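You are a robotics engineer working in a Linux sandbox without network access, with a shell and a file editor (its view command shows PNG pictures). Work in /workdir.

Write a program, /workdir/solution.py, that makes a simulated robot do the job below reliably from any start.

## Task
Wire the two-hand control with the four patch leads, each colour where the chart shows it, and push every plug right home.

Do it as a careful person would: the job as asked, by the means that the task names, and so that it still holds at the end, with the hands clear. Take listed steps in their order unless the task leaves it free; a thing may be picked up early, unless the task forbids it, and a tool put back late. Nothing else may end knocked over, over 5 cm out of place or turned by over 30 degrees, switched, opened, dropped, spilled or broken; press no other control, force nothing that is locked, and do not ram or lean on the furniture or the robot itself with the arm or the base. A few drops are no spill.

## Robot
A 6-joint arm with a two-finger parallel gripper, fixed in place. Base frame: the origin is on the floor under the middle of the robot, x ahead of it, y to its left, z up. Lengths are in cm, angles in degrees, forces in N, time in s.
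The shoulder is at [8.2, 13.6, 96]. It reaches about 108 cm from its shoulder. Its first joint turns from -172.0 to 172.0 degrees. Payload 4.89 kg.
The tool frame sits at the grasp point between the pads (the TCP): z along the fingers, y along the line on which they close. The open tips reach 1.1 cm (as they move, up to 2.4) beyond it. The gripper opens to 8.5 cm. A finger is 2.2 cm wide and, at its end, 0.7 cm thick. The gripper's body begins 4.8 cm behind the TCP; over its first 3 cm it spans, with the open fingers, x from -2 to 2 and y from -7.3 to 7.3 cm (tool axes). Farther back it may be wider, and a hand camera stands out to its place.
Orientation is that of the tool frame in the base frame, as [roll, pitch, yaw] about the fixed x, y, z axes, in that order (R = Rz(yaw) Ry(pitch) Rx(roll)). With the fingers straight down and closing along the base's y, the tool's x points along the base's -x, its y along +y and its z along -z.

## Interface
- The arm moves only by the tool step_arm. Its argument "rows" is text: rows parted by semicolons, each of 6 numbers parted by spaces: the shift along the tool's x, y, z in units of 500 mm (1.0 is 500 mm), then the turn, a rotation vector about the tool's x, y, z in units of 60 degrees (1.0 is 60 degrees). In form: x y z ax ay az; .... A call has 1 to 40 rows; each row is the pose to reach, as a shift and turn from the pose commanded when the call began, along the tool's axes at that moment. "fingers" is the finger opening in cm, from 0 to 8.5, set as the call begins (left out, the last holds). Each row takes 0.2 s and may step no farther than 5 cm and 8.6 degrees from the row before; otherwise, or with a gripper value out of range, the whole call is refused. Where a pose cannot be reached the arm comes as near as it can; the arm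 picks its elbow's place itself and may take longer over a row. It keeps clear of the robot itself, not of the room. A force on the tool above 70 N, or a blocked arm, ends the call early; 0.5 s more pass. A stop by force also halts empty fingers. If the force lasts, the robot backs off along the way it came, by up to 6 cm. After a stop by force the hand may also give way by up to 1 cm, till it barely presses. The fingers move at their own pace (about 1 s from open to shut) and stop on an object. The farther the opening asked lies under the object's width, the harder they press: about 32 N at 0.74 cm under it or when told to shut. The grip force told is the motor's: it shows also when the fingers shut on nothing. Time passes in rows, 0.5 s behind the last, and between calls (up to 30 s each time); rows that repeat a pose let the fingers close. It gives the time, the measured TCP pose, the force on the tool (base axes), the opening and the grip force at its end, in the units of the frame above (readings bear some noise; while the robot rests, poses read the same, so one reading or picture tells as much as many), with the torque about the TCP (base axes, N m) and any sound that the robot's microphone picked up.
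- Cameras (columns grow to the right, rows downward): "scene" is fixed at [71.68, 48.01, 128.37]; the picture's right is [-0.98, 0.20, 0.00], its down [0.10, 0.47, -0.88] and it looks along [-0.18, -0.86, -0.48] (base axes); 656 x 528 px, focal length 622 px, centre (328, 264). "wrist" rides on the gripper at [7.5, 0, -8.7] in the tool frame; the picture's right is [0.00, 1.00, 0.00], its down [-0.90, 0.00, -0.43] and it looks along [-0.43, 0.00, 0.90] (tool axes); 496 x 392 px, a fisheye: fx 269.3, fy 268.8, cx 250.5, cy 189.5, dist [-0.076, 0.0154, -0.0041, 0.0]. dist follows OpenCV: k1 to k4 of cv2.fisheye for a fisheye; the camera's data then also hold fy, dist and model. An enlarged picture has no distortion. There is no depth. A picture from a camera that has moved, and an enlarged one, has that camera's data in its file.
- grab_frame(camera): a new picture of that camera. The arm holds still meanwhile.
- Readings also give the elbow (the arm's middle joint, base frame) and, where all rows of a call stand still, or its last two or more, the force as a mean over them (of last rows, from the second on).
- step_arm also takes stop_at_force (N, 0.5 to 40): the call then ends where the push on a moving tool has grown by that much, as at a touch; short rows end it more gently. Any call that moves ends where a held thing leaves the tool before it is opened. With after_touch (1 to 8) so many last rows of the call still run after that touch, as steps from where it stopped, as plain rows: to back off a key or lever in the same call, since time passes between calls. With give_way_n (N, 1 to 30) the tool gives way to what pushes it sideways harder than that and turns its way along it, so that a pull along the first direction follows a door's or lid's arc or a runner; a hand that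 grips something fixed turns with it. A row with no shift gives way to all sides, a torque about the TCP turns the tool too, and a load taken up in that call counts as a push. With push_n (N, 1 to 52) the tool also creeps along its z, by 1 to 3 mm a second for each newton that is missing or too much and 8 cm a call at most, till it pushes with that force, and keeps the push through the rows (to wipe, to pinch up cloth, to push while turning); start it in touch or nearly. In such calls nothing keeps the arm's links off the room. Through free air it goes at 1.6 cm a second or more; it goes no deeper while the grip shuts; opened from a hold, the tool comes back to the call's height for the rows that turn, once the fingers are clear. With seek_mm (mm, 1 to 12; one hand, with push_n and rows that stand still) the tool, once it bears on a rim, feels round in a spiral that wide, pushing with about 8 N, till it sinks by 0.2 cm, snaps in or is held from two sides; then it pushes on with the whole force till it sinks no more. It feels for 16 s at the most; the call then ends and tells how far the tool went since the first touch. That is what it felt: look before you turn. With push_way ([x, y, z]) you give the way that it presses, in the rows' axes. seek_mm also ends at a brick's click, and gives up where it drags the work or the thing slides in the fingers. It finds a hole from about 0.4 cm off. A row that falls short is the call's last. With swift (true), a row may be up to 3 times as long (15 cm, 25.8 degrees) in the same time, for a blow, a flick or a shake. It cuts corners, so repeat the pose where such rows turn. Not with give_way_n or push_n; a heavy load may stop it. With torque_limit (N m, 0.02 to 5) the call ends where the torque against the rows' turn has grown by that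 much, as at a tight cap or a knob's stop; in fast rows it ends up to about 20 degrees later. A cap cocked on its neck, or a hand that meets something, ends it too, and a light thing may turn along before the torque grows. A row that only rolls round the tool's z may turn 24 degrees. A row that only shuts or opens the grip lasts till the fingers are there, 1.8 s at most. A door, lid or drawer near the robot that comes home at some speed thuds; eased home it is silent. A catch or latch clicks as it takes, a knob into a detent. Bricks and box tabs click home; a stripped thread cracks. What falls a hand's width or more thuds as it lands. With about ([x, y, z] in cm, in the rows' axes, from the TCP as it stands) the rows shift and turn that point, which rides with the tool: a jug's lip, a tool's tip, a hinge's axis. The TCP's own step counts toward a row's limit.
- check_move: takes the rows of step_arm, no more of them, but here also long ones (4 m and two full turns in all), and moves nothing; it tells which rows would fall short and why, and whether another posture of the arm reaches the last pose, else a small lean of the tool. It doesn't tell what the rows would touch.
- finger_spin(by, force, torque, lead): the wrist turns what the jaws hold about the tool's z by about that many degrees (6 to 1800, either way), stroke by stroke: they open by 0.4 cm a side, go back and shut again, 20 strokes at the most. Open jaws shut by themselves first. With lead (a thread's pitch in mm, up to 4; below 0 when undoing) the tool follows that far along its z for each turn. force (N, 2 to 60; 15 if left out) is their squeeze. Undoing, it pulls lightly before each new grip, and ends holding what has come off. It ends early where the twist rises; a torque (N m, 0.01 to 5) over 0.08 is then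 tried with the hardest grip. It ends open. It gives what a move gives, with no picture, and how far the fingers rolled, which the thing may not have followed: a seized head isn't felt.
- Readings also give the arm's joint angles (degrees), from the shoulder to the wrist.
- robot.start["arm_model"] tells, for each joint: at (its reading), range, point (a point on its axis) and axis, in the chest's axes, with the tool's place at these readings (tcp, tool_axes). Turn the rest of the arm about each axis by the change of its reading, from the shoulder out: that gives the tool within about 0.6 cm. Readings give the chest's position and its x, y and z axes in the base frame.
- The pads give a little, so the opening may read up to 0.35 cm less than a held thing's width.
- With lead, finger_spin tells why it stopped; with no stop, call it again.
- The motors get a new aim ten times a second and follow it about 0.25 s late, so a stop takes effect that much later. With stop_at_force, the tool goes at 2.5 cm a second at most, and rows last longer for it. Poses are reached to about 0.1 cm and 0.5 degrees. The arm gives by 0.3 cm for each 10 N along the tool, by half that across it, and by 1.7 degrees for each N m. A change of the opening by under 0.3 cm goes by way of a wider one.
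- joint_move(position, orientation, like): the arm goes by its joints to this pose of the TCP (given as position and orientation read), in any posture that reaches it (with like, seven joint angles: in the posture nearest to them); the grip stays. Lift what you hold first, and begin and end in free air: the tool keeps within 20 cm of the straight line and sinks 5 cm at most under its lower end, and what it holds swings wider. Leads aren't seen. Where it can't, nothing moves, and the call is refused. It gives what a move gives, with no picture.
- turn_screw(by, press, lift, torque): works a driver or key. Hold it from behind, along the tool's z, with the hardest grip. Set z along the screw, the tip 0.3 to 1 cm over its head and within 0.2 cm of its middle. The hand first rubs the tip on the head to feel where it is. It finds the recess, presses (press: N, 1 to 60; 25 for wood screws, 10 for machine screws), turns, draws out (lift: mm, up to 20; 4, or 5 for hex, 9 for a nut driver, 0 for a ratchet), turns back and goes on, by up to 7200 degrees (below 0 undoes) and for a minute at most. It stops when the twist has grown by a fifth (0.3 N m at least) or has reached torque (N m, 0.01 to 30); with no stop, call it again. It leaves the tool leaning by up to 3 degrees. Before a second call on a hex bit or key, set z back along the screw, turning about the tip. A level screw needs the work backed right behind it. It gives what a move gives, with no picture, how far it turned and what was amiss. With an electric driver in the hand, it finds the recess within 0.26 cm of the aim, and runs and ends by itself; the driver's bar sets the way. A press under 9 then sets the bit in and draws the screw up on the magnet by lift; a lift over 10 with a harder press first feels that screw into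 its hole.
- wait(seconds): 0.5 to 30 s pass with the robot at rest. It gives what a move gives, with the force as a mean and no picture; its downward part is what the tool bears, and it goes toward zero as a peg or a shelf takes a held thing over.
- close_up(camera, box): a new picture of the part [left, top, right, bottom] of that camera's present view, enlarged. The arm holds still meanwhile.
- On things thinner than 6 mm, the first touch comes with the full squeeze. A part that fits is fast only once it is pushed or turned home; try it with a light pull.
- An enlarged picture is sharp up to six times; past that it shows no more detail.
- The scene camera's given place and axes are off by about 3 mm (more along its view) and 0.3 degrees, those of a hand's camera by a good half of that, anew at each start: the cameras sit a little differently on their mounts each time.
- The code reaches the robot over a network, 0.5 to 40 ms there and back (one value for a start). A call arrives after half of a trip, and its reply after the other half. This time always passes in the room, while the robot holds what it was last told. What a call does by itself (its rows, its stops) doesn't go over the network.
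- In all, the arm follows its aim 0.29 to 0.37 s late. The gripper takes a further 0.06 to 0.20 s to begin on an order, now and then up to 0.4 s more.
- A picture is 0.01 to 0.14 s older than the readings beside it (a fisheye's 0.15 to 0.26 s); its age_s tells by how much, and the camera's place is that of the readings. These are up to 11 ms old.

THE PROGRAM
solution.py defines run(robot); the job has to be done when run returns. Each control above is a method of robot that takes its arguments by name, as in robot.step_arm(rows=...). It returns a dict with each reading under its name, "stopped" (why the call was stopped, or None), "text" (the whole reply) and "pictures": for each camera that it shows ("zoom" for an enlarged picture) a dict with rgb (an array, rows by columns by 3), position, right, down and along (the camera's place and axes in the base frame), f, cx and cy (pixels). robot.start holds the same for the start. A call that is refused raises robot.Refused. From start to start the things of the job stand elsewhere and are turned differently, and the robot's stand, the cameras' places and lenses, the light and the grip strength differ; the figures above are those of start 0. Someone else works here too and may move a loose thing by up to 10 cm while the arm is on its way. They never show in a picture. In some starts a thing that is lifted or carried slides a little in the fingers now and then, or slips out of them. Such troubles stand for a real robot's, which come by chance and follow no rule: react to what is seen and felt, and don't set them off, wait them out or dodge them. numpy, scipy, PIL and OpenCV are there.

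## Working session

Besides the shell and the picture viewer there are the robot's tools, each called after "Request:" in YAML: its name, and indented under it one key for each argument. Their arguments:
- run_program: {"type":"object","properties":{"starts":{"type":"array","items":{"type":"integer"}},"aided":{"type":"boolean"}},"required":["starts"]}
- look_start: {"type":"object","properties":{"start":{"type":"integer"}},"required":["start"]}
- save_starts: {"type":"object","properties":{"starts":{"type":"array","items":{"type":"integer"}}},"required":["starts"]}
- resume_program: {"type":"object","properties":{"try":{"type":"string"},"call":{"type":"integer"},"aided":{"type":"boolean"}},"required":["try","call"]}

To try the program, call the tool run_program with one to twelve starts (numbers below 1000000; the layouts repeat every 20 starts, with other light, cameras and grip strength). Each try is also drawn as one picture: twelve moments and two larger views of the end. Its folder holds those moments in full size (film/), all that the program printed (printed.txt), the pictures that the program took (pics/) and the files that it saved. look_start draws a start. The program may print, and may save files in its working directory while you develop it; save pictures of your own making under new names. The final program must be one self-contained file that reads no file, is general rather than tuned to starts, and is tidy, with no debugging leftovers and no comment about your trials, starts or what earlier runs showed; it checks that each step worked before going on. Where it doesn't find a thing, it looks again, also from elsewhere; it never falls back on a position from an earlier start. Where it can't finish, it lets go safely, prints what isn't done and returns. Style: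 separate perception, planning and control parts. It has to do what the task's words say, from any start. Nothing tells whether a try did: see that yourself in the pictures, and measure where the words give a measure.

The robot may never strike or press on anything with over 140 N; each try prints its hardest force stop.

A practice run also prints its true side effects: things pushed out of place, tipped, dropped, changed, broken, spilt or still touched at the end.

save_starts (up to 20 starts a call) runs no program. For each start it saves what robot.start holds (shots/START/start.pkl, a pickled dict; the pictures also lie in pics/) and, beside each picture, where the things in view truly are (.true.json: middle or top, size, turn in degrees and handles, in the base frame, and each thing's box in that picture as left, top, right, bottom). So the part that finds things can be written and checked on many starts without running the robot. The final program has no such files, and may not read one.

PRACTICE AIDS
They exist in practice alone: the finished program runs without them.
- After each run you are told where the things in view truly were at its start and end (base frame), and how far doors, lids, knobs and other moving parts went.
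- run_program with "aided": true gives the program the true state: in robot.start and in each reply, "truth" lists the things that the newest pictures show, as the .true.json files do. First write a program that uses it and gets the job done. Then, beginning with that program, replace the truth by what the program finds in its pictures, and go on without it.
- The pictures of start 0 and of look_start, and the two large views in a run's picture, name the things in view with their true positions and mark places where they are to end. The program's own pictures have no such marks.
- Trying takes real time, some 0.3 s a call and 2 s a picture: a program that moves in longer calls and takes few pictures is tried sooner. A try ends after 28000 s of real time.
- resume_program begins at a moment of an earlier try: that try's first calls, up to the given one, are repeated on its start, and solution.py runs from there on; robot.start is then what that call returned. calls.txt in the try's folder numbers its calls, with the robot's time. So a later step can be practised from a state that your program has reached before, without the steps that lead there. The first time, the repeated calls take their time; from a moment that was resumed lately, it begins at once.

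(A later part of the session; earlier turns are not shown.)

Request:
run_program:
  starts: [36,20,21,22,25,26,27,29,30,31,32,39]
  aided: true

```text
start 36: the program ran to its end; ended at 469 s after 240 calls; force stops 0; side effects: none; picture: runs/020_start36/film.png
truly, at the start (base frame, cm): red patch lead middle [62.4, -10.2, 74.3]; red plug middle [70.1, -19.3, 74.6], turned -154.0 degrees; red plug middle [64.7, -21.9, 74.6], turned -154.0 degrees; yellow patch lead middle [78.4, -17.3, 74.3]; yellow plug middle [88.3, -24.0, 74.6], turned -139.0 degrees; yellow plug middle [83.8, -27.9, 74.6], turned -139.0 degrees; black patch lead middle [27.6, -38.6, 74.3]; black plug middle [34.8, -48.0, 74.6], turned -157.0 degrees; black plug middle [29.3, -50.3, 74.6], turned -157.0 degrees; blue patch lead middle [24.8, -62.9, 74.3]; blue plug middle [34.5, -69.8, 74.6], turned -140.0 degrees; blue plug middle [29.9, -73.6, 74.6], turned -140.0 degrees; right hand button middle [47.8, -53.2, 81.6], slid to -0.0 (shut 0.0, open 0.4)
truly, at the end (base frame, cm): red patch lead middle [53.9, -23.8, 76.2]; red plug middle [65.1, -28.4, 78.2], turned -135.0 degrees; red plug middle [58.6, -34.9, 78.2], turned -135.0 degrees; yellow patch lead middle [47.5, -33.4, 77.4]; yellow plug middle [45.6, -47.9, 78.2], turned -135.0 degrees; yellow plug middle [62.0, -31.5, 78.2], turned -135.0 degrees; black patch lead middle [39.7, -38.3, 76.0]; black plug middle [52.1, -41.4, 78.2], turned -135.0 degrees; black plug middle [42.5, -51.0, 78.2], turned -135.0 degrees; blue patch lead middle [45.5, -33.8, 76.4]; blue plug middle [49.0, -44.5, 78.2], turned -135.0 degrees; blue plug middle [55.5, -38.0, 78.2], turned -135.0 degrees; left hand button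 middle [67.3, -33.7, 81.6], slid to -0.0 (shut 0.0, open 0.4); right hand button middle [47.8, -53.2, 81.6], slid to -0.0 (shut 0.0, open 0.4); wiring chart middle [67.4, -58.7, 87.3], turned -139.0 degrees
truly, parts that move: right hand button slides from 0 (shut) to 4 (open) mm: -0 at the start, -0 to -0 on the way, -0 at the end; left hand button slides from 0 (shut) to 4 (open) mm: -0 at the start, -0 to -0 on the way, -0 at the end
All eight plugs are right home.
 real 705 cpu 16

start 20: the program ran to its end; ended at 455 s after 231 calls; force stops 0; side effects: none; picture: runs/020_start20/film.png
truly, at the start (base frame, cm): red patch lead middle [55.7, -12.3, 74.0]; red plug middle [66.9, -16.5, 74.6], turned -125.0 degrees; red plug middle [63.5, -21.3, 74.6], turned -125.0 degrees; yellow patch lead middle [71.9, -3.6, 74.3]; yellow plug middle [81.8, -10.2, 74.6], turned -138.0 degrees; yellow plug middle [77.3, -14.2, 74.6], turned -138.0 degrees; black patch lead middle [39.7, -37.3, 74.3]; black plug middle [49.3, -44.3, 74.6], turned -141.0 degrees; black plug middle [44.7, -48.1, 74.6], turned -141.0 degrees; blue patch lead middle [36.8, -67.0, 74.3]; blue plug middle [48.5, -69.2, 74.6], turned -115.0 degrees; blue plug middle [45.9, -74.6, 74.6], turned -115.0 degrees
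truly, at the end (base frame, cm): red patch lead middle [60.9, -23.8, 76.1]; red plug middle [72.2, -28.4, 78.2], turned -135.0 degrees; red plug middle [65.7, -34.9, 78.2], turned -135.0 degrees; yellow patch lead middle [54.6, -33.4, 77.3]; yellow plug middle [52.7, -47.9, 78.2], turned -135.0 degrees; yellow plug middle [69.1, -31.5, 78.2], turned -135.0 degrees; black patch lead middle [46.8, -38.3, 76.0]; black plug middle [59.2, -41.4, 78.2], turned -135.0 degrees; black plug middle [49.6, -51.0, 78.2], turned -135.0 degrees; blue patch lead middle [52.5, -33.8, 76.4]; blue plug middle [56.1, -44.5, 78.2], turned -135.0 degrees; blue plug middle [62.6, -38.0, 78.2], turned -135.0 degrees; right hand button middle [54.9, -53.2, 81.6], slid to -0.0 (shut 0.0, open 0.4); left hand button middle [74.4, -33.7, 81.6], slid to -0.0 (shut 0.0, open 0.4)
truly, parts that move: right hand button slides from 0 (shut) to 4 (open) mm: -0 at the start, -0 to -0 on the way, -0 at the end; left hand button slides from 0 (shut) to 4 (open) mm: -0 at the start, -0 to -0 on the way, -0 at the end
All eight plugs are right home.
 real 654 cpu 16

start 21: the program ran to its end; ended at 442 s after 231 calls; force stops 0; side effects: none; picture: runs/020_start21/film.png
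truly, at the start (base frame, cm): red patch lead middle [48.8, -14.5, 74.3]; red plug middle [60.7, -13.5, 74.6], turned -100.0 degrees; red plug middle [59.7, -19.4, 74.6], turned -100.0 degrees; yellow patch lead middle [75.1, 5.0, 74.3]; yellow plug middle [83.7, -3.2, 74.6], turned -148.0 degrees; yellow plug middle [78.6, -6.4, 74.6], turned -148.0 degrees; black patch lead middle [32.9, -23.5, 74.2]; black plug middle [40.9, -32.3, 74.6], turned -152.0 degrees; black plug middle [35.7, -35.1, 74.6], turned -152.0 degrees; blue patch lead middle [25.9, -51.4, 74.3]; blue plug middle [37.8, -51.3, 74.6], turned -105.0 degrees; blue plug middle [36.3, -57.1, 74.6], turned -105.0 degrees
truly, at the end (base frame, cm): red patch lead middle [57.6, -13.0, 76.2]; red plug middle [68.6, -17.8, 78.2], turned -135.0 degrees; red plug middle [62.2, -24.3, 78.2], turned -135.0 degrees; yellow patch lead middle [51.2, -22.9, 77.2]; yellow plug middle [49.1, -37.3, 78.2], turned -135.0 degrees; yellow plug middle [65.5, -20.9, 78.2], turned -135.0 degrees; black patch lead middle [43.2, -27.7, 76.0]; black plug middle [55.6, -30.8, 78.2], turned -135.0 degrees; black plug middle [46.0, -40.4, 78.2], turned -135.0 degrees; blue patch lead middle [48.9, -23.3, 76.5]; blue plug middle [52.5, -33.9, 78.2], turned -135.0 degrees; blue plug middle [59.0, -27.4, 78.2], turned -135.0 degrees; right hand button middle [51.3, -42.6, 81.6], slid to -0.0 (shut 0.0, open 0.4); left hand button middle [70.8, -23.1, 81.6], slid to -0.0 (shut 0.0, open 0.4)
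truly, parts that move: right hand button slides from 0 (shut) to 4 (open) mm: -0 at the start, -0 to -0 on the way, -0 at the end; left hand button slides from 0 (shut) to 4 (open) mm: -0 at the start, -0 to -0 on the way, -0 at the end
All eight plugs are right home.
 real 673 cpu 16

start 22: the program ran to its end; ended at 477 s after 240 calls; force stops 0; side effects: none; picture: runs/020_start22/film.png
truly, at the start (base frame, cm): red patch lead middle [45.3, -5.1, 74.2]; red plug middle [55.3, -11.6, 74.6], turned -138.0 degrees; red plug middle [50.9, -15.6, 74.6], turned -138.0 degrees; yellow patch lead middle [78.9, -4.3, 74.3]; yellow plug middle [85.0, -14.8, 74.6], turned -169.0 degrees; yellow plug middle [79.1, -15.9, 74.6], turned -169.0 degrees; black patch lead middle [28.3, -24.9, 74.3]; black plug middle [37.5, -32.3, 74.6], turned -143.0 degrees; black plug middle [32.7, -35.9, 74.6], turned -143.0 degrees; blue patch lead middle [13.3, -52.2, 74.3]; blue plug middle [25.2, -52.6, 74.6], turned -107.0 degrees; blue plug middle [23.5, -58.3, 74.6], turned -107.0 degrees; black workpiece middle [76.0, 7.4, 75.2], turned -135.0 degrees; brass thumb nut middle [78.3, 19.6, 75.1], turned -135.0 degrees; left hand button middle [63.8, -23.1, 81.6], slid to -0.0 (shut 0.0, open 0.4); red workpiece middle [82.0, 2.1, 75.2], turned -135.0 degrees
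truly, at the end (base frame, cm): red patch lead middle [50.4, -13.1, 76.1]; red plug middle [61.6, -17.8, 78.2], turned -135.0 degrees; red plug middle [55.1, -24.3, 78.2], turned -135.0 degrees; yellow patch lead middle [44.2, -23.1, 77.1]; yellow plug middle [42.1, -37.3, 78.2], turned -135.0 degrees; yellow plug middle [58.5, -20.9, 78.2], turned -135.0 degrees; black patch lead middle [36.1, -27.8, 76.0]; black plug middle [48.6, -30.8, 78.2], turned -135.0 degrees; black plug middle [39.0, -40.4, 78.2], turned -135.0 degrees; blue patch lead middle [41.9, -23.3, 76.4]; blue plug middle [45.5, -33.9, 78.2], turned -135.0 degrees; blue plug middle [52.0, -27.4, 78.2], turned -135.0 degrees; right hand button middle [44.3, -42.6, 81.6], slid to -0.0 (shut 0.0, open 0.4); left hand button middle [63.8, -23.1, 81.6], slid to -0.0 (shut 0.0, open 0.4); wiring chart middle [64.3, -53.0, 87.3], turned -119.0 degrees
truly, parts that move: left hand button slides from 0 (shut) to 4 (open) mm: -0 at the start, -0 to -0 on the way, -0 at the end; right hand button slides from 0 (shut) to 4 (open) mm: -0 at the start, -0 to -0 on the way, -0 at the end
All eight plugs are right home.
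 real 676 cpu 17

start 25: the program ran to its end; ended at 456 s after 231 calls; force stops 0; side effects: none; picture: runs/020_start25/film.png
truly, at the start (base frame, cm): red patch lead middle [60.6, 0.0, 74.3]; red plug middle [65.6, -10.8, 74.6], turned -170.0 degrees; red plug middle [59.7, -11.8, 74.6], turned -170.0 degrees; yellow patch lead middle [79.0, -0.2, 74.3]; yellow plug middle [87.6, -8.4, 74.6], turned -148.0 degrees; yellow plug middle [82.5, -11.6, 74.6], turned -148.0 degrees; black patch lead middle [30.6, -23.9, 74.1]; black plug middle [41.4, -28.7, 74.6], turned -128.0 degrees; black plug middle [37.7, -33.3, 74.6], turned -128.0 degrees; blue patch lead middle [28.6, -53.5, 74.3]; blue plug middle [40.0, -57.1, 74.6], turned -123.0 degrees; blue plug middle [36.8, -62.1, 74.6], turned -123.0 degrees; left hand button middle [70.8, -23.1, 81.6], slid to -0.0 (shut 0.0, open 0.4); right hand button middle [51.3, -42.6, 81.6], slid to -0.0 (shut 0.0, open 0.4)
truly, at the end (base frame, cm): red patch lead middle [57.4, -13.2, 76.2]; red plug middle [68.7, -17.8, 78.2], turned -135.0 degrees; red plug middle [62.1, -24.3, 78.2], turned -135.0 degrees; yellow patch lead middle [51.1, -22.7, 77.5]; yellow plug middle [49.1, -37.3, 78.2], turned -135.0 degrees; yellow plug middle [65.5, -20.9, 78.2], turned -135.0 degrees; black patch lead middle [43.2, -27.7, 76.0]; black plug middle [55.6, -30.8, 78.2], turned -135.0 degrees; black plug middle [46.0, -40.4, 78.2], turned -135.0 degrees; blue patch lead middle [49.1, -23.1, 76.4]; blue plug middle [52.5, -33.9, 78.2], turned -135.0 degrees; blue plug middle [59.0, -27.4, 78.2], turned -135.0 degrees; right hand button middle [51.3, -42.6, 81.6], slid to -0.0 (shut 0.0, open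 0.4); left hand button middle [70.8, -23.1, 81.6], slid to -0.0 (shut 0.0, open 0.4)
truly, parts that move: left hand button slides from 0 (shut) to 4 (open) mm: -0 at the start, -0 to -0 on the way, -0 at the end; right hand button slides from 0 (shut) to 4 (open) mm: -0 at the start, -0 to -0 on the way, -0 at the end
All eight plugs are right home.
 real 646 cpu 16

start 26: the program ran to its end; ended at 460 s after 239 calls; force stops 0; side effects: none; picture: runs/020_start26/film.png
truly, at the start (base frame, cm): red patch lead middle [51.8, -8.6, 74.0]; red plug middle [62.6, -13.4, 74.6], turned -128.0 degrees; red plug middle [59.0, -18.0, 74.6], turned -128.0 degrees; yellow patch lead middle [68.5, -14.6, 74.3]; yellow plug middle [79.1, -17.9, 74.6], turned -111.0 degrees; yellow plug middle [76.9, -23.5, 74.6], turned -111.0 degrees; black patch lead middle [33.1, -33.5, 74.3]; black plug middle [40.2, -43.0, 74.6], turned -158.0 degrees; black plug middle [34.6, -45.2, 74.6], turned -158.0 degrees; blue patch lead middle [19.8, -51.1, 74.3]; blue plug middle [30.0, -57.1, 74.6], turned -135.0 degrees; blue plug middle [25.8, -61.3, 74.6], turned -135.0 degrees; left hand button middle [67.3, -33.7, 81.6], slid to -0.0 (shut 0.0, open 0.4); black workpiece middle [79.5, -3.2, 75.2], turned -135.0 degrees
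truly, at the end (base frame, cm): red patch lead middle [53.8, -23.9, 76.1]; red plug middle [65.1, -28.4, 78.2], turned -135.0 degrees; red plug middle [58.6, -34.9, 78.2], turned -135.0 degrees; yellow patch lead middle [47.7, -33.7, 77.5]; yellow plug middle [45.6, -47.9, 78.2], turned -135.0 degrees; yellow plug middle [62.0, -31.5, 78.2], turned -135.0 degrees; black patch lead middle [39.7, -38.3, 76.0]; black plug middle [52.1, -41.4, 78.2], turned -135.0 degrees; black plug middle [42.5, -51.0, 78.2], turned -135.0 degrees; blue patch lead middle [45.3, -33.9, 76.5]; blue plug middle [49.0, -44.5, 78.2], turned -135.0 degrees; blue plug middle [55.5, -38.0, 78.2], turned -135.0 degrees; right hand button middle [47.8, -53.2, 81.6], slid to -0.0 (shut 0.0, open 0.4); left hand button middle [67.3, -33.7, 81.6], slid to -0.0 (shut 0.0, open 0.4); wiring chart middle [77.5, -52.4, 87.3], turned -137.0 degrees
truly, parts that move: left hand button slides from 0 (shut) to 4 (open) mm: -0 at the start, -0 to -0 on the way, -0 at the end; right hand button slides from 0 (shut) to 4 (open) mm: -0 at the start, -0 to -0 on the way, -0 at the end
All eight plugs are right home.
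 real 684 cpu 17

start 27: the program ran to its end; ended at 496 s after 249 calls; force stops 0; side effects: none; picture: runs/020_start27/film.png
truly, at the start (base frame, cm): red patch lead middle [72.9, -7.5, 74.3]; red plug middle [81.4, -15.8, 74.6], turned -149.0 degrees; red plug middle [76.3, -18.9, 74.6], turned -149.0 degrees; yellow patch lead middle [82.6, -13.1, 74.3]; yellow plug middle [91.2, -18.3, 74.6], turned -114.0 degrees; yellow plug middle [88.7, -23.7, 74.6], turned -114.0 degrees; black patch lead middle [33.8, -37.9, 74.2]; black plug middle [43.4, -45.0, 74.6], turned -141.0 degrees; black plug middle [38.7, -48.7, 74.6], turned -141.0 degrees; blue patch lead middle [33.8, -50.9, 74.3]; blue plug middle [40.4, -60.8, 74.6], turned -162.0 degrees; blue plug middle [34.7, -62.7, 74.6], turned -162.0 degrees; right hand button middle [58.4, -49.6, 81.6], slid to -0.0 (shut 0.0, open 0.4); left hand button middle [77.9, -30.1, 81.6], slid to -0.0 (shut 0.0, open 0.4)
truly, at the end (base frame, cm): red patch lead middle [64.5, -20.2, 76.1]; red plug middle [75.7, -24.8, 78.2], turned -135.0 degrees; red plug middle [69.2, -31.3, 78.2], turned -135.0 degrees; yellow patch lead middle [58.8, -30.4, 77.7]; yellow plug middle [56.2, -44.3, 78.2], turned -135.0 degrees; yellow plug middle [72.6, -27.9, 78.2], turned -135.0 degrees; black patch lead middle [50.3, -34.8, 76.0]; black plug middle [62.7, -37.8, 78.2], turned -135.0 degrees; black plug middle [53.1, -47.4, 78.2], turned -135.0 degrees; blue patch lead middle [56.1, -30.3, 76.4]; blue plug middle [59.6, -40.9, 78.2], turned -135.0 degrees; blue plug middle [66.1, -34.4, 78.2], turned -135.0 degrees; right hand button middle [58.4, -49.6, 81.6], slid to -0.0 (shut 0.0,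 open 0.4); left hand button middle [77.9, -30.1, 81.6], slid to -0.0 (shut 0.0, open 0.4); wiring chart middle [73.9, -62.0, 87.3], turned -137.0 degrees
truly, parts that move: right hand button slides from 0 (shut) to 4 (open) mm: -0 at the start, -0 to -0 on the way, -0 at the end; left hand button slides from 0 (shut) to 4 (open) mm: -0 at the start, -0 to -0 on the way, -0 at the end
All eight plugs are right home.
 real 729 cpu 24

start 29: the program ran to its end; ended at 579 s after 284 calls; force stops 0; side effects: none; picture: runs/020_start29/film.png
truly, at the start (base frame, cm): red patch lead middle [49.3, -5.4, 74.1]; red plug middle [58.9, -12.5, 74.6], turned -141.0 degrees; red plug middle [54.3, -16.2, 74.6], turned -141.0 degrees; yellow patch lead middle [64.3, -3.4, 74.3]; yellow plug middle [74.8, -8.9, 74.6], turned -132.0 degrees; yellow plug middle [70.8, -13.3, 74.6], turned -132.0 degrees; black patch lead middle [19.0, -33.7, 73.9]; black plug middle [28.3, -41.0, 74.6], turned -143.0 degrees; black plug middle [23.5, -44.6, 74.6], turned -143.0 degrees; blue patch lead middle [26.0, -50.2, 74.3]; blue plug middle [36.2, -56.9, 74.6], turned -151.0 degrees; blue plug middle [31.0, -59.8, 74.6], turned -151.0 degrees; right hand button middle [44.3, -49.6, 81.6], slid to -0.0 (shut 0.0, open 0.4)
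truly, at the end (base frame, cm): red patch lead middle [50.4, -20.2, 76.2]; red plug middle [61.6, -24.8, 78.2], turned -135.0 degrees; red plug middle [55.1, -31.3, 78.2], turned -135.0 degrees; yellow patch lead middle [44.1, -29.8, 77.4]; yellow plug middle [42.1, -44.3, 78.2], turned -135.0 degrees; yellow plug middle [58.5, -27.9, 78.2], turned -135.0 degrees; black patch lead middle [36.0, -34.9, 76.0]; black plug middle [48.6, -37.8, 78.2], turned -135.0 degrees; black plug middle [39.0, -47.4, 78.2], turned -135.0 degrees; blue patch lead middle [40.3, -32.8, 76.9]; blue plug middle [52.0, -34.4, 78.2], turned -135.0 degrees; blue plug middle [45.5, -40.9, 78.2], turned -135.0 degrees; left hand button middle [63.8, -30.1, 81.6], slid to -0.0 (shut 0.0, open 0.4); right hand button middle [44.3, -49.6, 81.6], slid to -0.0 (shut 0.0, open 0.4)
truly, parts that move: right hand button slides from 0 (shut) to 4 (open) mm: -0 at the start, -0 to -0 on the way, -0 at the end; left hand button slides from 0 (shut) to 4 (open) mm: -0 at the start, -0 to -0 on the way, -0 at the end
Lead blue: the plug slipped out of the fingers.
All eight plugs are right home.
 real 770 cpu 25

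start 30: the program ran to its end; ended at 447 s after 231 calls; force stops 0; side effects: none; picture: runs/020_start30/film.png
truly, at the start (base frame, cm): red patch lead middle [35.5, -9.3, 73.8]; red plug middle [45.8, -15.3, 74.6], turned -135.0 degrees; red plug middle [41.6, -19.5, 74.6], turned -135.0 degrees; yellow patch lead middle [59.1, -11.0, 74.3]; yellow plug middle [70.0, -15.8, 74.6], turned -128.0 degrees; yellow plug middle [66.3, -20.5, 74.6], turned -128.0 degrees; black patch lead middle [14.9, -41.5, 74.3]; black plug middle [26.2, -45.4, 74.6], turned -124.0 degrees; black plug middle [22.9, -50.4, 74.6], turned -124.0 degrees; blue patch lead middle [19.4, -62.4, 74.3]; blue plug middle [24.7, -73.1, 74.6], turned -169.0 degrees; blue plug middle [18.8, -74.3, 74.6], turned -169.0 degrees; left hand button middle [53.2, -33.7, 81.6], slid to -0.0 (shut 0.0, open 0.4); right hand button middle [33.7, -53.2, 81.6], slid to -0.0 (shut 0.0, open 0.4); wiring chart middle [63.7, -52.8, 87.3], turned -118.0 degrees
truly, at the end (base frame, cm): red patch lead middle [39.7, -23.8, 76.2]; red plug middle [51.0, -28.4, 78.2], turned -135.0 degrees; red plug middle [44.5, -34.9, 78.2], turned -135.0 degrees; yellow patch lead middle [33.5, -33.4, 77.5]; yellow plug middle [31.5, -47.9, 78.2], turned -135.0 degrees; yellow plug middle [47.9, -31.5, 78.2], turned -135.0 degrees; black patch lead middle [25.6, -38.3, 76.0]; black plug middle [38.0, -41.4, 78.2], turned -135.0 degrees; black plug middle [28.4, -51.0, 78.2], turned -135.0 degrees; blue patch lead middle [31.3, -33.8, 76.4]; blue plug middle [34.9, -44.5, 78.2], turned -135.0 degrees; blue plug middle [41.4, -38.0, 78.2], turned -135.0 degrees; left hand button middle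 [53.2, -33.7, 81.6], slid to -0.0 (shut 0.0, open 0.4); right hand button middle [33.7, -53.2, 81.6], slid to -0.0 (shut 0.0, open 0.4); wiring chart middle [63.7, -52.8, 87.3], turned -118.0 degrees
truly, parts that move: left hand button slides from 0 (shut) to 4 (open) mm: -0 at the start, -0 to -0 on the way, -0 at the end; right hand button slides from 0 (shut) to 4 (open) mm: -0 at the start, -0 to -0 on the way, -0 at the end
All eight plugs are right home.
 real 661 cpu 16

start 31: the program ran to its end; ended at 442 s after 236 calls; force stops 0; side effects: none; picture: runs/020_start31/film.png
truly, at the start (base frame, cm): red patch lead middle [57.0, -18.1, 74.3]; red plug middle [68.9, -19.5, 74.6], turned -111.0 degrees; red plug middle [66.7, -25.1, 74.6], turned -111.0 degrees; yellow patch lead middle [77.3, -10.8, 74.3]; yellow plug middle [85.6, -19.4, 74.6], turned -150.0 degrees; yellow plug middle [80.4, -22.3, 74.6], turned -150.0 degrees; black patch lead middle [35.8, -36.4, 74.2]; black plug middle [44.4, -44.6, 74.6], turned -149.0 degrees; black plug middle [39.3, -47.7, 74.6], turned -149.0 degrees; blue patch lead middle [36.8, -63.0, 74.3]; blue plug middle [48.5, -64.9, 74.6], turned -114.0 degrees; blue plug middle [46.1, -70.3, 74.6], turned -114.0 degrees; right hand button middle [54.9, -53.2, 81.6], slid to -0.0 (shut 0.0, open 0.4)
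truly, at the end (base frame, cm): red patch lead middle [60.9, -23.8, 76.2]; red plug middle [72.2, -28.3, 78.2], turned -135.0 degrees; red plug middle [65.7, -34.9, 78.2], turned -135.0 degrees; yellow patch lead middle [54.6, -33.3, 77.5]; yellow plug middle [52.7, -47.9, 78.2], turned -135.0 degrees; yellow plug middle [69.1, -31.5, 78.2], turned -135.0 degrees; black patch lead middle [46.7, -38.4, 76.0]; black plug middle [59.2, -41.4, 78.2], turned -135.0 degrees; black plug middle [49.6, -51.0, 78.2], turned -135.0 degrees; blue patch lead middle [52.5, -33.8, 76.4]; blue plug middle [56.1, -44.5, 78.2], turned -135.0 degrees; blue plug middle [62.6, -38.0, 78.2], turned -135.0 degrees; right hand button middle [54.9, -53.2, 81.6], slid to -0.0 (shut 0.0, open 0.4); left hand button middle [74.4, -33.7, 81.6], slid to -0.0 (shut 0.0, open 0.4)
truly, parts that move: right hand button slides from 0 (shut) to 4 (open) mm: -0 at the start, -0 to -0 on the way, -0 at the end; left hand button slides from 0 (shut) to 4 (open) mm: -0 at the start, -0 to -0 on the way, -0 at the end
All eight plugs are right home.
 real 655 cpu 16

start 32: the program ran to its end; ended at 451 s after 236 calls; force stops 0; side effects: none; picture: runs/020_start32/film.png
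truly, at the start (base frame, cm): red patch lead middle [47.5, -17.2, 74.3]; red plug middle [58.2, -22.5, 74.6], turned -131.0 degrees; red plug middle [54.2, -27.0, 74.6], turned -131.0 degrees; yellow patch lead middle [61.3, -12.3, 74.3]; yellow plug middle [71.3, -18.7, 74.6], turned -137.0 degrees; yellow plug middle [66.9, -22.7, 74.6], turned -137.0 degrees; black patch lead middle [18.8, -36.5, 74.1]; black plug middle [27.5, -44.6, 74.6], turned -147.0 degrees; black plug middle [22.5, -47.8, 74.6], turned -147.0 degrees; blue patch lead middle [6.7, -59.1, 74.3]; blue plug middle [16.6, -65.8, 74.6], turned -139.0 degrees; blue plug middle [12.1, -69.7, 74.6], turned -139.0 degrees; black workpiece middle [68.9, -6.7, 75.2], turned -135.0 degrees; brass thumb nut middle [71.2, 5.4, 75.1], turned -135.0 degrees; silver workpiece middle [75.0, -1.4, 75.2], turned -135.0 degrees; brass thumb nut middle [75.3, 9.5, 75.1], turned -135.0 degrees
truly, at the end (base frame, cm): red patch lead middle [43.2, -27.3, 76.2]; red plug middle [54.5, -31.9, 78.2], turned -135.0 degrees; red plug middle [48.0, -38.4, 78.2], turned -135.0 degrees; yellow patch lead middle [37.0, -36.9, 77.5]; yellow plug middle [35.0, -51.4, 78.2], turned -135.0 degrees; yellow plug middle [51.4, -35.0, 78.2], turned -135.0 degrees; black patch lead middle [29.1, -41.9, 76.0]; black plug middle [41.5, -44.9, 78.2], turned -135.0 degrees; black plug middle [31.9, -54.5, 78.2], turned -135.0 degrees; blue patch lead middle [34.7, -37.3, 76.6]; blue plug middle [38.4, -48.0, 78.2], turned -135.0 degrees; blue plug middle [44.9, -41.5, 78.2], turned -134.0 degrees; left hand button middle [56.7, -37.2, 81.6], slid to -0.0 (shut 0.0, open 0.4); right hand button middle [37.2, -56.7, 81.6],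 slid to -0.0 (shut 0.0, open 0.4)
truly, parts that move: right hand button slides from 0 (shut) to 4 (open) mm: -0 at the start, -0 to -0 on the way, -0 at the end; left hand button slides from 0 (shut) to 4 (open) mm: -0 at the start, -0 to -0 on the way, -0 at the end
All eight plugs are right home.
 real 644 cpu 16

start 39: the program ran to its end; ended at 455 s after 245 calls; force stops 0; side effects: none; picture: runs/020_start39/film.png
truly, at the start (base frame, cm): red patch lead middle [52.2, -21.5, 74.3]; red plug middle [62.0, -28.4, 74.6], turned -140.0 degrees; red plug middle [57.4, -32.2, 74.6], turned -140.0 degrees; yellow patch lead middle [76.8, -22.8, 74.3]; yellow plug middle [88.4, -25.1, 74.6], turned -116.0 degrees; yellow plug middle [85.8, -30.5, 74.6], turned -116.0 degrees; black patch lead middle [37.6, -36.3, 74.3]; black plug middle [46.3, -44.5, 74.6], turned -148.0 degrees; black plug middle [41.2, -47.7, 74.6], turned -148.0 degrees; blue patch lead middle [30.8, -66.6, 74.3]; blue plug middle [39.2, -75.0, 74.6], turned -150.0 degrees; blue plug middle [34.0, -78.0, 74.6], turned -150.0 degrees; right hand button middle [51.3, -56.7, 81.6], slid to -0.0 (shut 0.0, open 0.4); left hand button middle [70.9, -37.2, 81.6], slid to -0.0 (shut 0.0, open 0.4)
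truly, at the end (base frame, cm): red patch lead middle [57.4, -27.3, 76.2]; red plug middle [68.7, -31.9, 78.2], turned -135.0 degrees; red plug middle [62.2, -38.4, 78.2], turned -135.0 degrees; yellow patch lead middle [51.1, -36.9, 77.5]; yellow plug middle [49.1, -51.4, 78.2], turned -135.0 degrees; yellow plug middle [65.5, -35.0, 78.2], turned -135.0 degrees; black patch lead middle [43.1, -41.9, 76.0]; black plug middle [55.6, -44.9, 78.2], turned -135.0 degrees; black plug middle [46.0, -54.5, 78.2], turned -135.0 degrees; blue patch lead middle [49.1, -37.3, 76.4]; blue plug middle [52.5, -48.0, 78.2], turned -135.0 degrees; blue plug middle [59.0, -41.5, 78.2], turned -135.0 degrees; left hand button middle [70.9, -37.2, 81.6], slid to -0.0 (shut 0.0, open 0.4); right hand button middle [51.3, -56.7, 81.6], slid to -0.0 (shut 0.0, open 0.4); wiring chart middle [75.8, -55.6, 87.3], turned -136.0 degrees
truly, parts that move: right hand button slides from 0 (shut) to 4 (open) mm: -0 at the start, -0 to -0 on the way, -0 at the end; left hand button slides from 0 (shut) to 4 (open) mm: -0 at the start, -0 to -0 on the way, -0 at the end
All eight plugs are right home.
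 real 679 cpu 16
```

```bash
cd /workdir; python3 dev/sum.py 020 | awk '/^==/{n=0} n++<7' | cut -c1-150; cat data/020*/log.txt | grep "] socket" | awk '{print ($4=="None")}' | sort | uniq -c
```

```text
== 020_start20 surveys 11 loose 8 miss 0 regrip 0 lay 0
== 020_start21 surveys 10 loose 8 miss 0 regrip 0 lay 0
== 020_start22 surveys 12 loose 8 miss 0 regrip 0 lay 0
== 020_start25 surveys 10 loose 8 miss 0 regrip 0 lay 0
== 020_start26 surveys 10 loose 8 miss 0 regrip 0 lay 0
   [99 169s] grasp (5.5, 4.1, True, [-0.41, -0.25, 2.33], [0.27, 0.21, -0.94])
== 020_start27 surveys 13 loose 9 miss 0 regrip 0 lay 1
   [100 183s] grasp (9.0, 3.3, False, [1.11, -0.31, 2.68], [-0.25, -0.11, -0.96])
   [105 196s] held False red c[-3.44, 25.97, 0.73] h6 s-3.3 ERR[-0.13, -0.0, 0.01] dh-0 ds-3.3 0.98/1 moved [0.05, 0.13, 0.3] w 1.25
   [105 196s] laydown [-5.0, 20.0, 3.0]
   [142 269s] grasp (3.9, 1.9, True, [-0.49, -0.0, 2.41], [0.07, -0.25, -0.97])
== 020_start29 surveys 12 loose 11 miss 0 regrip 1 lay 0
   [127 228s] grasp None
   [156 288s] grasp (10.4, 1.9, True, [-0.49, 0.01, 2.43], [0.3, 0.06, -0.95])
   [161 301s] regrip
   [162 301s] !! None pop
   [163 306s] !! draw out
   [192 388s] !! stopped in row 6: the held thing left the tool; the commanded pose is now the measured one None
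== 020_start30 surveys 10 loose 8 miss 0 regrip 0 lay 0
== 020_start31 surveys 11 loose 8 miss 0 regrip 0 lay 0
== 020_start32 surveys 10 loose 8 miss 0 regrip 0 lay 0
   [31 46s] held False red c[-4.58, 19.46, 0.66] h4 s-1.0 ERR[-0.1, 0.25, -0.18] dh-0 ds-1.0 1.0/1 moved [-0.01, 0.24, 0.06] w 1.26
   [82 137s] held False black c[-10.94, -12.06, 0.64] h-12 s-0.2 ERR[-0.05, 0.2, -0.1] dh-0 ds-0.2 1.0/1 moved [-0.02, 0.23, -0.01] w 1.24
   [130 223s] held False blue c[-3.72, -34.48, 0.69] h-4 s-0.9 ERR[-0.06, 0.26, -0.16] dh0 ds-0.9 1.0/1 moved [0.01, 0.25, 0.03] w 1.26
   [181 335s] held False yellow c[1.43, 31.47, 0.62] h-3 s-0.5 ERR[-0.01, 0.23, -0.22] dh0 ds-0.5 1.0/1 moved [-0.05, 0.24, 0.03] w 1.26
== 020_start36 surveys 12 loose 8 miss 0 regrip 0 lay 0
== 020_start39 surveys 12 loose 8 miss 1 regrip 0 lay 0
   [90 147s] press False [-0.0, -16.13, 4.12] w 1.29 , [-0.29, -16.11, 4.16], [-0.0, -16.13, 4.12]]
   [132 216s] grasp (3.4, 1.9, True, [-0.0, -0.0, 2.32], [0.12, -0.23, -0.97])
   [215 395s] held False yellow c[-4.9, 25.82, 0.67] h29 s-0.9 ERR[0.11, -0.19, -0.01] dh-0 ds-0.9 1.0/1 moved [0.0, -0.23, 0.07] w 1.28
     98 0
```

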